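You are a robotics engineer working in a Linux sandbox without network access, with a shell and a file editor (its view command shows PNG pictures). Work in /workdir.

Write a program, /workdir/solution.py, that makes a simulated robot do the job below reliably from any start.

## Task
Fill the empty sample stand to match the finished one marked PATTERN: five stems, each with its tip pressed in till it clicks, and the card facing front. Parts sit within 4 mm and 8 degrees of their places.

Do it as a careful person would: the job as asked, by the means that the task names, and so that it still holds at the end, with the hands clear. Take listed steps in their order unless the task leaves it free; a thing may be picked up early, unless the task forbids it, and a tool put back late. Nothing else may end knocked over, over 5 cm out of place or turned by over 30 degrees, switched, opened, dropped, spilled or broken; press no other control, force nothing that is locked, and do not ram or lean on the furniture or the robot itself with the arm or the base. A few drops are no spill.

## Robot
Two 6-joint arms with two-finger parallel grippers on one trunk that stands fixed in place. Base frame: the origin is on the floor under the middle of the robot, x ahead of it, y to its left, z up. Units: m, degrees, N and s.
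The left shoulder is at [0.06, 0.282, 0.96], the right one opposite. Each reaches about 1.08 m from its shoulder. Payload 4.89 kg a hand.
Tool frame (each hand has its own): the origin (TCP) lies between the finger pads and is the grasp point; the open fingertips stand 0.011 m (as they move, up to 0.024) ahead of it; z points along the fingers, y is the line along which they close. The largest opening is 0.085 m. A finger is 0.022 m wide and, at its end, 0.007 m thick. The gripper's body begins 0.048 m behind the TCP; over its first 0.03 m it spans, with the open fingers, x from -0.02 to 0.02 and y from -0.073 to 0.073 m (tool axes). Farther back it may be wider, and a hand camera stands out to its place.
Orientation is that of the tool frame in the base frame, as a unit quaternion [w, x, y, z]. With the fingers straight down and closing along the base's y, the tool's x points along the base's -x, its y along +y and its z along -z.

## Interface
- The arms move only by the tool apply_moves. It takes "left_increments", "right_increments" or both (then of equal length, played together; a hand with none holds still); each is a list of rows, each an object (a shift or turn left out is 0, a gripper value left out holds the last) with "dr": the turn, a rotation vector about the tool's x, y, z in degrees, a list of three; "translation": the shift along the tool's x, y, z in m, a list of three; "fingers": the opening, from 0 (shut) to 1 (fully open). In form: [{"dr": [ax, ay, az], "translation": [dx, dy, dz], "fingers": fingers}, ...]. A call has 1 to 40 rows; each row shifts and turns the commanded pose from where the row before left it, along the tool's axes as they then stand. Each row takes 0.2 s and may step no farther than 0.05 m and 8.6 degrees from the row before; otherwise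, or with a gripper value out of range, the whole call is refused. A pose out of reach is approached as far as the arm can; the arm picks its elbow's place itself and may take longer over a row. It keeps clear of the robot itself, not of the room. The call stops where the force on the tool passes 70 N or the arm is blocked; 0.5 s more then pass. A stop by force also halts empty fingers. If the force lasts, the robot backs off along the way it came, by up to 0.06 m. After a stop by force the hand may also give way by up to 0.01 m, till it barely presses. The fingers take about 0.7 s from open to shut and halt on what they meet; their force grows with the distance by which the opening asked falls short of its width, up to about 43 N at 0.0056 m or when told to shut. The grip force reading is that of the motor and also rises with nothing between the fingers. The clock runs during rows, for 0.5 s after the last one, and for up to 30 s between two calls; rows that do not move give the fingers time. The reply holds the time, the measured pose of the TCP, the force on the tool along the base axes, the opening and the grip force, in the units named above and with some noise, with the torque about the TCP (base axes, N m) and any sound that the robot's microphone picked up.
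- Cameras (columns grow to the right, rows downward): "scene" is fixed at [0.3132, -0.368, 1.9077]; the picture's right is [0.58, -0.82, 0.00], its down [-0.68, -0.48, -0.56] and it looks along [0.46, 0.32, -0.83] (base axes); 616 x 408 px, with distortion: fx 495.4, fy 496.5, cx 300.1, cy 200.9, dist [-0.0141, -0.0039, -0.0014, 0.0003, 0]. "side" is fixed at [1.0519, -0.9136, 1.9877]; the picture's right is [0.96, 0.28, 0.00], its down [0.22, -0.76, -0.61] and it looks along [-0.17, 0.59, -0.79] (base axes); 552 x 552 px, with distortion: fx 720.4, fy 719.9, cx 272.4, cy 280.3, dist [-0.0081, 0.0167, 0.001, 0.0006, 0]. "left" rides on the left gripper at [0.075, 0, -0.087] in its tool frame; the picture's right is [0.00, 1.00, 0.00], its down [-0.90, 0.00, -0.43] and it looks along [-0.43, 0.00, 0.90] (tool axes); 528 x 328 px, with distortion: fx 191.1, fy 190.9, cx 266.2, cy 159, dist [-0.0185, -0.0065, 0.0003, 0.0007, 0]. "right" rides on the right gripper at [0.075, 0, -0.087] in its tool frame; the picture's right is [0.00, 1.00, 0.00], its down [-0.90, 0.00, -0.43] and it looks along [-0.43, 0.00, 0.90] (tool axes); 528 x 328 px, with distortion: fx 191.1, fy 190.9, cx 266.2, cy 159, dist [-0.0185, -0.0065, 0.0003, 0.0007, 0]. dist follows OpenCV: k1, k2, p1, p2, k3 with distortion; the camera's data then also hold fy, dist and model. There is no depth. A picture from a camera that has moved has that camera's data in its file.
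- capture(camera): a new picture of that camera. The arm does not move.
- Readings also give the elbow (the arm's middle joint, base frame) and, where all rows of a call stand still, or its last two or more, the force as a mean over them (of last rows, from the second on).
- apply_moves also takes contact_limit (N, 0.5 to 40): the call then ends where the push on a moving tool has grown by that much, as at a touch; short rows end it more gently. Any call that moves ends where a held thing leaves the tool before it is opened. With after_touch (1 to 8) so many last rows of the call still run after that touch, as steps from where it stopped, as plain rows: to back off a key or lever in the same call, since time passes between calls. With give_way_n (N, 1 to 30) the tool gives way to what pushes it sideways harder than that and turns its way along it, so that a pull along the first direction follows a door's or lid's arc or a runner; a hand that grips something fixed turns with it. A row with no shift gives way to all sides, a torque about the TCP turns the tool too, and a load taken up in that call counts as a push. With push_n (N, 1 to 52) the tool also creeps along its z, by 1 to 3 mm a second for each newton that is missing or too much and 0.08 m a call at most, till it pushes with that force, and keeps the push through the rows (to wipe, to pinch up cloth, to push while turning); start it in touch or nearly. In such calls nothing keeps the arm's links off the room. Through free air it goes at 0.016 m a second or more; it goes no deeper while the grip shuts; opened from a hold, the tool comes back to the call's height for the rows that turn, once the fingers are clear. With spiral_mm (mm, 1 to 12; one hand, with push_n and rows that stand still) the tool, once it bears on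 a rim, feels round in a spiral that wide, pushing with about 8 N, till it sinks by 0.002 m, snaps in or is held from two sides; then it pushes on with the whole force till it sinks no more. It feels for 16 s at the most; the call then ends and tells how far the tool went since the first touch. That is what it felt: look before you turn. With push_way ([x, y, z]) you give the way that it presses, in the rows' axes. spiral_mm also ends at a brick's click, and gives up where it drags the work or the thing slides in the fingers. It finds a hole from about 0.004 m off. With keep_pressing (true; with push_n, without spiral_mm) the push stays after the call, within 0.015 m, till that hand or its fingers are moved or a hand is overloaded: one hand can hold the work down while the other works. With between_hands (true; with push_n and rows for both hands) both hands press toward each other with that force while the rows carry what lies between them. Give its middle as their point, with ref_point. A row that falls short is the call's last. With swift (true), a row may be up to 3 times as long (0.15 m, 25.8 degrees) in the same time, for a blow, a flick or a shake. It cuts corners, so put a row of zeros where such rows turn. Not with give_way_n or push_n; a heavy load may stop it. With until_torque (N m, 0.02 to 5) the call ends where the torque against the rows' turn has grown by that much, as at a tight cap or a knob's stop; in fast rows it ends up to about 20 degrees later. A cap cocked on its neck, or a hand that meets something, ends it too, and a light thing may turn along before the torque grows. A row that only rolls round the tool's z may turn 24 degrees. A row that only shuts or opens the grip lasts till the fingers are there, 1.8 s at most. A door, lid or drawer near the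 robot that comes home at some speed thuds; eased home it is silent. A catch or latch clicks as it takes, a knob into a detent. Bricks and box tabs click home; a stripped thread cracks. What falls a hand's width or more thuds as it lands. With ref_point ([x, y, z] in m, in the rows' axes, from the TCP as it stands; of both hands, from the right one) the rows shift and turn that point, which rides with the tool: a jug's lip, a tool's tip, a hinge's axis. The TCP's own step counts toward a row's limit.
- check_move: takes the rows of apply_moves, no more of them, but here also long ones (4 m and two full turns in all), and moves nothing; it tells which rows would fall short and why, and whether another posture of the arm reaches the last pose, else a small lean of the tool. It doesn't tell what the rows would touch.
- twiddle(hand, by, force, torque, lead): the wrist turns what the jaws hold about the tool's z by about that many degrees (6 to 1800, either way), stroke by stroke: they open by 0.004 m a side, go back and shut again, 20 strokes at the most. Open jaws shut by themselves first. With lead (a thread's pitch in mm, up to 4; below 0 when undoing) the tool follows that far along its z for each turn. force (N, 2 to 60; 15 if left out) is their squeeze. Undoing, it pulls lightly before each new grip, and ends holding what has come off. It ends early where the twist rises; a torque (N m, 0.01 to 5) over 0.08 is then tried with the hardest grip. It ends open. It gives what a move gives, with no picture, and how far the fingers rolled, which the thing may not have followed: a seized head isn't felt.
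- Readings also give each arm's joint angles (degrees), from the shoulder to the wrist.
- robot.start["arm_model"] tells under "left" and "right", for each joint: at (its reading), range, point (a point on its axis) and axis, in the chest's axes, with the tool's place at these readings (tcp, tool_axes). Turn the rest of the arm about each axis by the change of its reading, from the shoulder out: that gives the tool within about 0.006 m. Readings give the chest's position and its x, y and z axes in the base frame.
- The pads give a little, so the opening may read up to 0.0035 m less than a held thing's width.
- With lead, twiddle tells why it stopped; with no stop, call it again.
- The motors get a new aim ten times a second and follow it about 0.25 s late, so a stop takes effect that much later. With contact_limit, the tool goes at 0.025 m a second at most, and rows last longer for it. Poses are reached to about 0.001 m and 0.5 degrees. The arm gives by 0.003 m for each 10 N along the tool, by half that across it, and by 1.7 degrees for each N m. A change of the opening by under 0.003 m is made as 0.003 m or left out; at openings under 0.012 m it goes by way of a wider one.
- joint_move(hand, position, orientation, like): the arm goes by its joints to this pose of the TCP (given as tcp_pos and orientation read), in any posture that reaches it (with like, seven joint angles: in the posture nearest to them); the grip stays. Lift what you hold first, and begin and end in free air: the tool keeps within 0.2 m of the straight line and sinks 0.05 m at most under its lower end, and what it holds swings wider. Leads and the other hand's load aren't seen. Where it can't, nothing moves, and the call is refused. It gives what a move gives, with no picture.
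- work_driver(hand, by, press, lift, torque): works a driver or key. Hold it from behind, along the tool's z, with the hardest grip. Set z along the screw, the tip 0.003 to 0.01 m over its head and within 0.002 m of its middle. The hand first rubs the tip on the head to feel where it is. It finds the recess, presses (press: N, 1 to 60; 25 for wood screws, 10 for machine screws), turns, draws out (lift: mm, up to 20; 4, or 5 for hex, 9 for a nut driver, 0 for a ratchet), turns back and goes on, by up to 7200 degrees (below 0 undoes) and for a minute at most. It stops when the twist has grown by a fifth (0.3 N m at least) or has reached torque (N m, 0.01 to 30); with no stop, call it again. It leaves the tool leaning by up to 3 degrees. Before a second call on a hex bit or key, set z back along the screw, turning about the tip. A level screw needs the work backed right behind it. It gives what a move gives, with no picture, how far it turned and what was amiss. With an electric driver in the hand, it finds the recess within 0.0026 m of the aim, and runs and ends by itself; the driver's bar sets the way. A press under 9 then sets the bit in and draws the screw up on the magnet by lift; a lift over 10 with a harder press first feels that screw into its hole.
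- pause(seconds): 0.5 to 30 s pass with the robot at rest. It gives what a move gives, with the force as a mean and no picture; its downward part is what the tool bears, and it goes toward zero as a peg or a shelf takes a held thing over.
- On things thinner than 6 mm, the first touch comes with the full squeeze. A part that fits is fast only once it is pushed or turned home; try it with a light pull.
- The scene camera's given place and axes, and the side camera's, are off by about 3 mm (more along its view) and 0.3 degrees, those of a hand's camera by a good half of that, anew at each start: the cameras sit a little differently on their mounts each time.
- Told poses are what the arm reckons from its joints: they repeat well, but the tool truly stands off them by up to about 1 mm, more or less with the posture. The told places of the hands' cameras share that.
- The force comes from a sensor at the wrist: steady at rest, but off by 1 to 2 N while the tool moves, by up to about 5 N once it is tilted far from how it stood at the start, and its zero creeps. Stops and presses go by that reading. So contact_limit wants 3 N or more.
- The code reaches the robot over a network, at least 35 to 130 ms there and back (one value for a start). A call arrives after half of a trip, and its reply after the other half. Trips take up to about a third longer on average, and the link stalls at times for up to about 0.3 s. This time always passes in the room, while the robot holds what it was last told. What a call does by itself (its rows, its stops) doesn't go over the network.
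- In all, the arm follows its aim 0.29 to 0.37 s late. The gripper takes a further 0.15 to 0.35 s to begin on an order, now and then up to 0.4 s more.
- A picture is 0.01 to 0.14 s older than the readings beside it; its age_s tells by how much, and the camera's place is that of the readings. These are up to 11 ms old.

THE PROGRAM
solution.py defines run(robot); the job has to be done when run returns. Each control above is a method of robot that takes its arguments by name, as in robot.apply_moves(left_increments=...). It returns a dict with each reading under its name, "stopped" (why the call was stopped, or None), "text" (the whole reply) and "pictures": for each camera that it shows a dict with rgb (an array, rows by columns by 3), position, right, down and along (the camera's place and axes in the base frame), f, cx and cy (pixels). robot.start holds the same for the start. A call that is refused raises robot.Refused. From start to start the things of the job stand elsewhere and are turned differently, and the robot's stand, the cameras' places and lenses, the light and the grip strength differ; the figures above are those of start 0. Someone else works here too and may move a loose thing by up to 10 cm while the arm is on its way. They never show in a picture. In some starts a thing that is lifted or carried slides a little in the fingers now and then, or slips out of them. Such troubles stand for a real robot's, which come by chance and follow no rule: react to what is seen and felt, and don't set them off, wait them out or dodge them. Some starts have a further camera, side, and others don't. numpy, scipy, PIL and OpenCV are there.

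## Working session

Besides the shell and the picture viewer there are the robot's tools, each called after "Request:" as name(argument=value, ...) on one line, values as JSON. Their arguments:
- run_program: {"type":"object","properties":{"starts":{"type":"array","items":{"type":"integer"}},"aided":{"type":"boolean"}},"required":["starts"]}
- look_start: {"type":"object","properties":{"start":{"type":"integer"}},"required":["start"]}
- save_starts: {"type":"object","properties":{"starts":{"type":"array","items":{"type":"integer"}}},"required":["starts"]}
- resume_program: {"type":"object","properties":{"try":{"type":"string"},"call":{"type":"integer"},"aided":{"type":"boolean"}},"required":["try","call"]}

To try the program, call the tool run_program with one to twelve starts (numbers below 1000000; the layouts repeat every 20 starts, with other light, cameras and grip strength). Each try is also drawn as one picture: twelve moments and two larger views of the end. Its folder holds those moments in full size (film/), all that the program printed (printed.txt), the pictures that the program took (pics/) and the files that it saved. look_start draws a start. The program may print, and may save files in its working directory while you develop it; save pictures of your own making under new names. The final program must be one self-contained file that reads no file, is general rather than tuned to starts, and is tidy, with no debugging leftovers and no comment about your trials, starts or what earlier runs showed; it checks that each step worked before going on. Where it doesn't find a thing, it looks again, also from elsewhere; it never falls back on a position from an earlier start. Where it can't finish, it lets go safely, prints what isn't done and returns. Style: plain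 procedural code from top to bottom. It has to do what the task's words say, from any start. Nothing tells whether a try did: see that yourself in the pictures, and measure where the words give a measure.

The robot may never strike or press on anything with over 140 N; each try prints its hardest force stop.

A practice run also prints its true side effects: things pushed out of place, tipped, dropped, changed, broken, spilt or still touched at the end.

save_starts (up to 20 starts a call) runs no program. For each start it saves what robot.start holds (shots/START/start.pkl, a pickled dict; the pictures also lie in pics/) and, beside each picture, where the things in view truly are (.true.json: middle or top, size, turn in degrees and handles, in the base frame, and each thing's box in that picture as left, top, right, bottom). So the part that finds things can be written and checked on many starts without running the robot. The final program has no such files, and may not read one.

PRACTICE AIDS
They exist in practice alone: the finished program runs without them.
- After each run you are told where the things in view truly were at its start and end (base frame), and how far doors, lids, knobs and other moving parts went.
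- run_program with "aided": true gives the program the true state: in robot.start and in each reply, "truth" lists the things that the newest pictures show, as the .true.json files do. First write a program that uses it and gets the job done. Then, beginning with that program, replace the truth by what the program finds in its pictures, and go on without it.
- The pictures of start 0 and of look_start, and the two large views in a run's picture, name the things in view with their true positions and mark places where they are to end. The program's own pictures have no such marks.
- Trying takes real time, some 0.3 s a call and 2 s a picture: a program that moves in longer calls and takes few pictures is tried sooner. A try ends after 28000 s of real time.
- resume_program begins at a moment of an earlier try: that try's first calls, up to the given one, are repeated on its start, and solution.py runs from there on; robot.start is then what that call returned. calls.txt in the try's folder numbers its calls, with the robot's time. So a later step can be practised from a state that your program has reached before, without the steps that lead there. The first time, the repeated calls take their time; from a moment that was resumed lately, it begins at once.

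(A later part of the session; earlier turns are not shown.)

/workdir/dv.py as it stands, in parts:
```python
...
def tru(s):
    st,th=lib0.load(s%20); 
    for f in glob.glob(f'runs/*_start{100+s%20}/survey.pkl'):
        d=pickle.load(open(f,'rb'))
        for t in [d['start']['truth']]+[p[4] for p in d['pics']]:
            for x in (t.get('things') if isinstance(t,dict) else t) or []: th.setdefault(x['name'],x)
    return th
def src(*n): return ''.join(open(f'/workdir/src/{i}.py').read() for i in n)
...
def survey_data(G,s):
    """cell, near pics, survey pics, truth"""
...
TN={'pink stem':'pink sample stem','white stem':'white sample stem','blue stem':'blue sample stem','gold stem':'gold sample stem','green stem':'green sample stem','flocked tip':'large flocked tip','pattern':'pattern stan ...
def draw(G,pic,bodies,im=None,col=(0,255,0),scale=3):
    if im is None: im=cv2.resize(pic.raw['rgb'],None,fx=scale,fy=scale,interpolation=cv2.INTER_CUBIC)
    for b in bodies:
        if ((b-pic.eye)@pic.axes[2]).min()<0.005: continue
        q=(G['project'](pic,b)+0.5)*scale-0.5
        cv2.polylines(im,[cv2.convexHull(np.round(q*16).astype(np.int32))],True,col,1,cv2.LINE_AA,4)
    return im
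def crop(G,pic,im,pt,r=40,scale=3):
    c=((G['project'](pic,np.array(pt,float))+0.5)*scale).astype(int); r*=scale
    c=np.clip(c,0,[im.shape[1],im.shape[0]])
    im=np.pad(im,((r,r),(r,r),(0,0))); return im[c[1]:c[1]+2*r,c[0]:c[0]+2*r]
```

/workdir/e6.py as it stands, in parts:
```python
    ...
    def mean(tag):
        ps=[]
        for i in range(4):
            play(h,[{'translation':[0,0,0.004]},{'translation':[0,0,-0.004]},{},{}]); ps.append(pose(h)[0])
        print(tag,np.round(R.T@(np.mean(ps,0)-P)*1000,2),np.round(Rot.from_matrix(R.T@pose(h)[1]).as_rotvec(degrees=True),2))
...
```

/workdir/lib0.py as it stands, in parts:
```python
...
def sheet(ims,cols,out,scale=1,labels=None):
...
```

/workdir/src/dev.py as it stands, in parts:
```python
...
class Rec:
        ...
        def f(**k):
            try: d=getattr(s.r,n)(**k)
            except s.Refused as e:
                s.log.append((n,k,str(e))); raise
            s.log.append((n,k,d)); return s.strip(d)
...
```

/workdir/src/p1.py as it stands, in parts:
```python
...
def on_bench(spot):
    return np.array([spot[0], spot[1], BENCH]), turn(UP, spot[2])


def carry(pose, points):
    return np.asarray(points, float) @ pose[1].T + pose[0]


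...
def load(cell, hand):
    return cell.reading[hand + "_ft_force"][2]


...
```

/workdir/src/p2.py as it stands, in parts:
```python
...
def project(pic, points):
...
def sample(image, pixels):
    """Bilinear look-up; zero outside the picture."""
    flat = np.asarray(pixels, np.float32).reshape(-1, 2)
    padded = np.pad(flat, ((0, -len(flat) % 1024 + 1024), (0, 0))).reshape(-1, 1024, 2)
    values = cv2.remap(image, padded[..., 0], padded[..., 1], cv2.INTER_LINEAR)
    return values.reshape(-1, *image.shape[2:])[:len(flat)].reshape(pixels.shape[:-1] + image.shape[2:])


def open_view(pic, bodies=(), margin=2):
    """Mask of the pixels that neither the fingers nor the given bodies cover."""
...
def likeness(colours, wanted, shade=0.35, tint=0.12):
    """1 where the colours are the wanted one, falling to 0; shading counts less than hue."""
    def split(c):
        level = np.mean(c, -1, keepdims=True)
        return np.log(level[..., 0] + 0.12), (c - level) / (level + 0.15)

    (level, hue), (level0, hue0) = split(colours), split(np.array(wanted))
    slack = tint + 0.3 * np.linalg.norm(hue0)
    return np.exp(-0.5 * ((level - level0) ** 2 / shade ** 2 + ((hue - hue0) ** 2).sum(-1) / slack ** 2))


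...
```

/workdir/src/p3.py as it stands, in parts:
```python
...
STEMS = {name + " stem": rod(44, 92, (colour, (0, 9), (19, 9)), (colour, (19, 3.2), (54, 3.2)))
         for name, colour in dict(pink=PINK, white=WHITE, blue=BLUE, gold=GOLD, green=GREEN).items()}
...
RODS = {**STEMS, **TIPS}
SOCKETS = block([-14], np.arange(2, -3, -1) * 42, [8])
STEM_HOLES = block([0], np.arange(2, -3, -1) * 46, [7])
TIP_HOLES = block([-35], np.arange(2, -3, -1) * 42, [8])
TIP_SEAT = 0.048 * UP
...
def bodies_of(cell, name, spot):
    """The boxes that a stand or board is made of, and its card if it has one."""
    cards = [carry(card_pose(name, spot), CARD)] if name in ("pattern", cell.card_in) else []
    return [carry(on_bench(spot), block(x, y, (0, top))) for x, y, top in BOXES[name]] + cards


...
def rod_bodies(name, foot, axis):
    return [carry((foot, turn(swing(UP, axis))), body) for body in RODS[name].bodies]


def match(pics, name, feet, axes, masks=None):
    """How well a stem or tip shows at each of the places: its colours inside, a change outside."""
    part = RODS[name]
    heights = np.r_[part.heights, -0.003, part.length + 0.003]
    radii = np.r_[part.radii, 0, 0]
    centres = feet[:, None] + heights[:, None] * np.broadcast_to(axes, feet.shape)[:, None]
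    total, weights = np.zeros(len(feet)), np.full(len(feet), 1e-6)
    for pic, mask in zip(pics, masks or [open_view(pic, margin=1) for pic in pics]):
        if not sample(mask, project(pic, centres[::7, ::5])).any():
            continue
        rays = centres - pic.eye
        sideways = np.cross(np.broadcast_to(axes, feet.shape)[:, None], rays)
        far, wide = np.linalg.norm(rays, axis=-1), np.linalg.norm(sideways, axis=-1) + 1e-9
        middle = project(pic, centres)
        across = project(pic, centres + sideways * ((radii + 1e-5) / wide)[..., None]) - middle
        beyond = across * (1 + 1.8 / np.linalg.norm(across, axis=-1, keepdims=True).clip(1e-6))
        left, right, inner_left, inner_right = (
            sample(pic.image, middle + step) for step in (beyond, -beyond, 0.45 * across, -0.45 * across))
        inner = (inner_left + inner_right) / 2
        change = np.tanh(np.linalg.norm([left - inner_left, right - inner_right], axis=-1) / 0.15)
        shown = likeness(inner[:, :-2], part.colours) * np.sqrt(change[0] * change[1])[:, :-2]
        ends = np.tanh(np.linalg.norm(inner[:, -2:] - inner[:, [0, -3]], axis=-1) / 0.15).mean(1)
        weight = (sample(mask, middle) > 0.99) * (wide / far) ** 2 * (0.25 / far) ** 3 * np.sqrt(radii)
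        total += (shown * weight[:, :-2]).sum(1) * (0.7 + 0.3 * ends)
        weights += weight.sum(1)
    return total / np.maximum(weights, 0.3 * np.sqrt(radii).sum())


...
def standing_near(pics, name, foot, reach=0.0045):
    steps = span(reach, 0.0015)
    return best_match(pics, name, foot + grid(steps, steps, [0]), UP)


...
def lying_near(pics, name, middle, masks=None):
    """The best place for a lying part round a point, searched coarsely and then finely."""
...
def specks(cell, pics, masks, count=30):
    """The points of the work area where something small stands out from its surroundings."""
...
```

```bash
cd /workdir && cat >> src/p3.py <<'E'


def find_rods(cell, pics, names):
    """Where these stems and tips stand or lie; those that aren't seen are left out."""
    furniture = [body for name, spot in cell.spots.items() for body in bodies_of(cell, name, spot)[1:]]
    masks = [open_view(pic, furniture, 1) for pic in pics]
    sockets = carry(on_bench(cell.spots["stand"]), SOCKETS)
    stem_places = [*carry(on_bench(cell.spots["stem board"]), STEM_HOLES), *sockets]
    tip_places = [*carry(on_bench(cell.spots["tip board"]), TIP_HOLES), *(sockets + TIP_SEAT)]
    points = specks(cell, pics, masks)
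    candidates = []
    for name in names:
        candidates += [(standing_near(pics, name, foot), name) for foot in (stem_places if name in STEMS else tip_places)]
        candidates += [(lying_near(pics, name, point, masks), name) for point in points]
        if name in STEMS:
            candidates += [(standing_near(pics, name, point, 0.009), name) for point in points]
    return candidates
E
cat > t8.py <<'E'
from dv import *
import time,sys
exec(src('p1','p2','p3'))
np.set_printoptions(precision=2,suppress=True,linewidth=200)
SP=pickle.load(open('v/spots.pkl','rb'))
for s in map(int,sys.argv[1:]):
    cell,near,far,T=survey_data(globals(),s); cell.spots=SP[s]; t=time.time(); T={**tru(s),**T}
    C=find_rods(cell,far,RODS); out=[]
    for n in RODS:
        c=np.array(T[TN.get(n,n)]['centre']); L=sorted([f for f,m in C if m==n],key=lambda f:-f.score)
        d=[np.linalg.norm(f.foot+f.axis*RODS[n].length/2-c) for f in L]
        good=[f.score for f,e in zip(L,d) if e<0.005]; bad=[f for f,e in zip(L,d) if e>0.025]
        bm=bad[0].foot+bad[0].axis*RODS[n].length/2
        who=min((np.linalg.norm(bm-T[TN.get(m,m)]['centre']),m[:2]) for m in RODS)
        out.append('%s %.2f/%.2f%s'%(n[:2],max(good+[0]),bad[0].score,who[1] if who[0]<0.03 else '  '))
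    print(s,*out,round(time.time()-t,1),sep='|')
E
python t8.py 110 111 112 113 114 115 116 117 118 119 & python t8.py 100 101 102 103 104 105 106 107 108 109 > v/o2; wait; cat v/o2
```

```text
110|pi 0.78/0.70  |wh 0.63/0.60  |bl 0.76/0.68  |go 0.78/0.73  |gr 0.74/0.56bl|li 0.77/0.66  |ma 0.74/0.34  |si 0.80/0.70  |fl 0.51/0.61  |st 0.52/0.70  |10.0
111|pi 0.78/0.62go|wh 0.69/0.64  |bl 0.75/0.68  |go 0.77/0.68pi|gr 0.78/0.75  |li 0.84/0.66  |ma 0.76/0.35  |si 0.71/0.68li|fl 0.60/0.56  |st 0.59/0.72  |10.1
112|pi 0.82/0.74wh|wh 0.74/0.65  |bl 0.76/0.69gr|go 0.80/0.69gr|gr 0.77/0.74  |li 0.80/0.67  |ma 0.73/0.54  |si 0.70/0.65  |fl 0.54/0.73  |st 0.55/0.75ma|10.6
113|pi 0.78/0.67  |wh 0.72/0.77  |bl 0.82/0.72  |go 0.82/0.67pi|gr 0.77/0.86  |li 0.81/0.64  |ma 0.71/0.36  |si 0.79/0.72li|fl 0.55/0.56  |st 0.59/0.68ma|10.0
114|pi 0.78/0.77  |wh 0.70/0.84  |bl 0.77/0.73  |go 0.80/0.70pi|gr 0.74/0.74  |li 0.76/0.57  |ma 0.68/0.43  |si 0.86/0.70li|fl 0.60/0.71  |st 0.60/0.77  |10.9
115|pi 0.77/0.73wh|wh 0.77/0.64  |bl 0.76/0.68gr|go 0.81/0.70pi|gr 0.80/0.77  |li 0.82/0.65si|ma 0.00/0.45  |si 0.80/0.70li|fl 0.62/0.60  |st 0.59/0.63wh|10.7
116|pi 0.80/0.75  |wh 0.00/0.82  |bl 0.81/0.74  |go 0.81/0.67pi|gr 0.79/0.83  |li 0.80/0.63si|ma 0.75/0.46  |si 0.77/0.63li|fl 0.55/0.76  |st 0.55/0.74  |10.2
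117|pi 0.75/0.68wh|wh 0.71/0.60  |bl 0.79/0.73  |go 0.80/0.69pi|gr 0.76/0.75  |li 0.79/0.66si|ma 0.77/0.43  |si 0.78/0.72li|fl 0.58/0.58  |st 0.55/0.69wh|10.3
118|pi 0.79/0.77  |wh 0.73/0.76  |bl 0.78/0.67gr|go 0.80/0.72  |gr 0.79/0.74  |li 0.86/0.57si|ma 0.00/0.31  |si 0.81/0.68li|fl 0.58/0.77  |st 0.60/0.82  |9.6
119|pi 0.77/0.77  |wh 0.77/0.82  |bl 0.82/0.79  |go 0.78/0.68pi|gr 0.78/0.64  |li 0.71/0.63  |ma 0.72/0.36  |si 0.73/0.64li|fl 0.63/0.64  |st 0.59/0.80  |10.2
100|pi 0.78/0.68go|wh 0.70/0.77  |bl 0.76/0.78  |go 0.74/0.68  |gr 0.66/0.74  |li 0.85/0.63go|ma 0.73/0.45  |si 0.81/0.71li|fl 0.00/0.69  |st 0.64/0.74  |5.3
101|pi 0.76/0.74  |wh 0.46/0.76  |bl 0.77/0.69  |go 0.71/0.74  |gr 0.72/0.73ma|li 0.81/0.67  |ma 0.00/0.40  |si 0.70/0.64li|fl 0.67/0.67  |st 0.63/0.75  |5.8
102|pi 0.79/0.63  |wh 0.58/0.78  |bl 0.78/0.69  |go 0.71/0.70  |gr 0.74/0.74  |li 0.81/0.65  |ma 0.00/0.86  |si 0.79/0.77li|fl 0.64/0.66  |st 0.62/0.72  |5.7
103|pi 0.64/0.61pi|wh 0.39/0.75  |bl 0.75/0.62  |go 0.46/0.66  |gr 0.51/0.70  |li 0.86/0.61  |ma 0.76/0.52  |si 0.00/0.75li|fl 0.56/0.72  |st 0.59/0.80wh|5.4
104|pi 0.66/0.74  |wh 0.36/0.69  |bl 0.79/0.69  |go 0.45/0.68  |gr 0.52/0.77  |li 0.73/0.66  |ma 0.00/0.52  |si 0.80/0.62  |fl 0.65/0.68  |st 0.66/0.72  |5.5
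105|pi 0.78/0.76  |wh 0.54/0.72  |bl 0.79/0.78  |go 0.74/0.69  |gr 0.71/0.66  |li 0.69/0.65  |ma 0.00/0.54  |si 0.00/0.65  |fl 0.53/0.69  |st 0.61/0.84wh|5.1
106|pi 0.66/0.67  |wh 0.39/0.74  |bl 0.74/0.66  |go 0.00/0.71  |gr 0.53/0.76  |li 0.80/0.65  |ma 0.67/0.51  |si 0.77/0.75li|fl 0.59/0.70  |st 0.00/0.82wh|5.4
107|pi 0.56/0.77wh|wh 0.47/0.73  |bl 0.64/0.58  |go 0.41/0.64  |gr 0.46/0.65  |li 0.83/0.73go|ma 0.77/0.46  |si 0.72/0.69li|fl 0.51/0.75  |st 0.67/0.78wh|5.3
108|pi 0.67/0.70  |wh 0.34/0.69bl|bl 0.75/0.69  |go 0.43/0.68  |gr 0.58/0.75  |li 0.00/0.58  |ma 0.73/0.67  |si 0.75/0.56  |fl 0.60/0.71  |st 0.63/0.81wh|5.7
109|pi 0.80/0.66  |wh 0.00/0.67  |bl 0.78/0.69gr|go 0.67/0.72  |gr 0.79/0.73  |li 0.80/0.57ma|ma 0.73/0.65  |si 0.81/0.70li|fl 0.71/0.62  |st 0.67/0.67wh|5.2
```

```bash
cd /workdir && cat > t9.py <<'E'
from dv import *
import time,sys
exec(src('p1','p2','p3'))
SP=pickle.load(open('v/spots.pkl','rb')); ims=[]; lab=[]
for s in map(int,sys.argv[1:]):
    cell,near,far,T=survey_data(globals(),s); cell.spots=SP[s]; t=time.time(); T={**tru(s),**T}
    C=find_rods(cell,far,RODS); out=[]
    for n in RODS:
        c=np.array(T[TN.get(n,n)]['centre']); L=sorted([f for f,m in C if m==n],key=lambda f:-f.score)
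        f=[f for f in L if np.linalg.norm(f.foot+f.axis*RODS[n].length/2-c)>0.025][0]
        m=f.foot+f.axis*RODS[n].length/2
        p=max(far,key=lambda p:(sample(open_view(p),project(p,m[None]))[0]>0.99)/np.linalg.norm(p.eye-m))
        ims.append(crop(globals(),p,draw(globals(),p,rod_bodies(n,f.foot,f.axis)),m,30)); lab.append('%s %.2f'%(n[:5],f.score))
sheet(ims,10,'v/a.png',1,lab)
E
python t9.py 112 113 114 116 118
```

```text
(no output)
```

View /workdir/v/a.png

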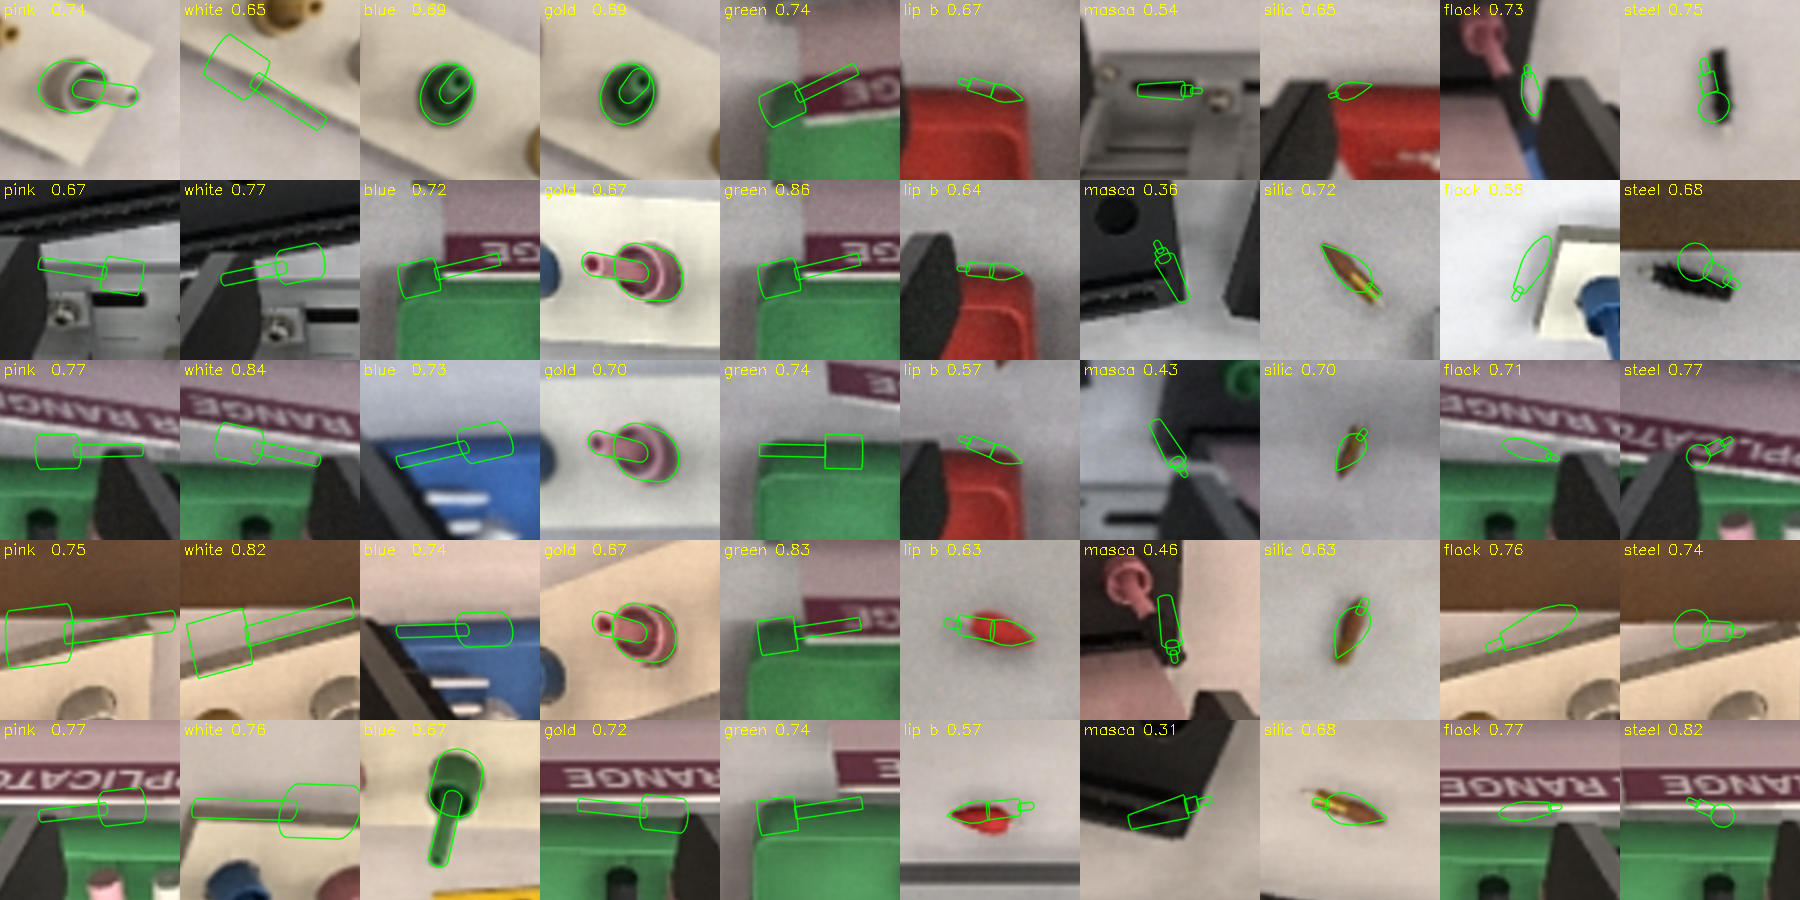

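```bash
cd /workdir && python - <<'E'
s=open('src/p2.py').read()
s=s.replace("slack = tint + 0.3 * np.linalg.norm(hue0)","slack = tint + 0.25 * np.linalg.norm(hue0, axis=-1)")
open('src/p2.py','w').write(s)
s=open('src/p3.py').read()
a=s.index("        left, right, inner_left"); b=s.index("        weight = (sample(mask, middle)")
s=s[:a]+'''        left, right, inner_left, inner_right = (
            sample(pic.image, middle + step) for step in (beyond, -beyond, 0.45 * across, -0.45 * across))
        inner = (inner_left + inner_right) / 2
        ridge = np.sqrt(np.maximum(((left - inner_left) * (right - inner_right)).sum(-1), 0))
        shown = likeness(inner[:, :-2], part.colours, tint=0.07) * np.tanh(ridge[:, :-2] / 0.15)
        ends = np.tanh(np.linalg.norm(inner[:, -2:] - inner[:, [2, -5]], axis=-1) / 0.15).mean(1)
'''+s[b:]
s=s.replace("(0.7 + 0.3 * ends)","(0.6 + 0.4 * ends)")
open('src/p3.py','w').write(s)
E
python t8.py 110 111 112 113 114 115 116 117 118 119 & python t8.py 100 101 102 103 104 105 106 107 108 109 > v/o2; wait; cat v/o2; python t9.py 112 113 114 116 118
```

```text
110|pi 0.63/0.43  |wh 0.59/0.54  |bl 0.63/0.43  |go 0.56/0.25  |gr 0.64/0.24  |li 0.45/0.29go|ma 0.74/0.34  |si 0.52/0.29  |fl 0.44/0.61  |st 0.40/0.54  |10.6
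111|pi 0.62/0.34  |wh 0.00/0.47  |bl 0.68/0.37  |go 0.54/0.32go|gr 0.70/0.65  |li 0.69/0.31go|ma 0.72/0.32  |si 0.61/0.32  |fl 0.56/0.52  |st 0.39/0.73  |9.7
112|pi 0.49/0.34  |wh 0.63/0.60  |bl 0.57/0.40  |go 0.53/0.27  |gr 0.53/0.59  |li 0.60/0.27go|ma 0.70/0.55  |si 0.50/0.28  |fl 0.50/0.59  |st 0.44/0.54  |10.2
113|pi 0.63/0.31si|wh 0.66/0.63  |bl 0.74/0.49  |go 0.61/0.23  |gr 0.67/0.79  |li 0.66/0.29go|ma 0.63/0.32  |si 0.71/0.25  |fl 0.53/0.52  |st 0.41/0.55  |9.6
114|pi 0.56/0.30si|wh 0.65/0.55  |bl 0.58/0.58  |go 0.48/0.17li|gr 0.59/0.64  |li 0.53/0.28go|ma 0.70/0.34  |si 0.73/0.28  |fl 0.54/0.51  |st 0.39/0.56wh|10.3
115|pi 0.51/0.32si|wh 0.73/0.57  |bl 0.57/0.33  |go 0.53/0.24  |gr 0.60/0.71  |li 0.66/0.25go|ma 0.53/0.47  |si 0.67/0.11  |fl 0.52/0.54  |st 0.45/0.58fl|10.4
116|pi 0.67/0.34  |wh 0.59/0.58  |bl 0.67/0.51  |go 0.68/0.31go|gr 0.66/0.82  |li 0.64/0.32go|ma 0.56/0.34  |si 0.64/0.27  |fl 0.51/0.68  |st 0.43/0.63  |9.6
117|pi 0.58/0.34  |wh 0.61/0.44  |bl 0.72/0.54  |go 0.56/0.26  |gr 0.66/0.71  |li 0.65/0.31go|ma 0.66/0.35  |si 0.60/0.28  |fl 0.51/0.54  |st 0.40/0.70  |10.4
118|pi 0.68/0.25  |wh 0.69/0.77  |bl 0.70/0.26  |go 0.67/0.31  |gr 0.70/0.64  |li 0.70/0.34go|ma 0.30/0.25  |si 0.72/0.27  |fl 0.53/0.67  |st 0.52/0.73  |10.1
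119|pi 0.60/0.31  |wh 0.69/0.71  |bl 0.68/0.56  |go 0.60/0.29  |gr 0.70/0.64  |li 0.53/0.31go|ma 0.74/0.32  |si 0.59/0.28  |fl 0.59/0.58  |st 0.41/0.77  |10.6
100|pi 0.51/0.39si|wh 0.71/0.70  |bl 0.63/0.71  |go 0.47/0.20li|gr 0.57/0.33gr|li 0.65/0.38  |ma 0.00/0.67  |si 0.76/0.31  |fl 0.47/0.69  |st 0.43/0.74  |5.4
101|pi 0.58/0.49  |wh 0.35/0.70  |bl 0.62/0.69  |go 0.48/0.15  |gr 0.56/0.66  |li 0.61/0.29go|ma 0.00/0.30  |si 0.53/0.32  |fl 0.65/0.61  |st 0.50/0.70  |5.5
102|pi 0.63/0.47  |wh 0.53/0.66  |bl 0.70/0.33bl|go 0.41/0.14li|gr 0.59/0.72  |li 0.64/0.29  |ma 0.00/0.85  |si 0.75/0.36  |fl 0.65/0.57  |st 0.44/0.68  |5.4
103|pi 0.42/0.41  |wh 0.35/0.71  |bl 0.59/0.36  |go 0.19/0.14  |gr 0.26/0.52  |li 0.64/0.43go|ma 0.73/0.49  |si 0.00/0.29  |fl 0.49/0.77  |st 0.42/0.71  |5.2
104|pi 0.44/0.39  |wh 0.36/0.59  |bl 0.65/0.41  |go 0.22/0.17li|gr 0.29/0.62  |li 0.00/0.42go|ma 0.72/0.47  |si 0.69/0.29  |fl 0.62/0.65  |st 0.48/0.70  |5.5
105|pi 0.49/0.26  |wh 0.32/0.54  |bl 0.54/0.65  |go 0.54/0.20gr|gr 0.57/0.46  |li 0.00/0.34go|ma 0.00/0.57  |si 0.00/0.25  |fl 0.47/0.52  |st 0.43/0.61  |4.9
106|pi 0.46/0.43  |wh 0.37/0.71  |bl 0.52/0.35  |go 0.24/0.18  |gr 0.35/0.67  |li 0.69/0.39go|ma 0.48/0.51  |si 0.69/0.32  |fl 0.58/0.67  |st 0.41/0.73  |5.1
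107|pi 0.22/0.35si|wh 0.49/0.71  |bl 0.37/0.23bl|go 0.28/0.13li|gr 0.22/0.55  |li 0.61/0.52go|ma 0.76/0.39  |si 0.44/0.14  |fl 0.47/0.78wh|st 0.53/0.76  |5.2
108|pi 0.41/0.28si|wh 0.34/0.58  |bl 0.57/0.23bl|go 0.21/0.11gr|gr 0.31/0.68  |li 0.23/0.41go|ma 0.75/0.63  |si 0.59/0.15  |fl 0.60/0.66  |st 0.48/0.70  |5.7
109|pi 0.59/0.37si|wh 0.29/0.60  |bl 0.53/0.29bl|go 0.46/0.21go|gr 0.66/0.55  |li 0.72/0.36go|ma 0.59/0.55  |si 0.69/0.14  |fl 0.62/0.62wh|st 0.00/0.71  |5.1
```

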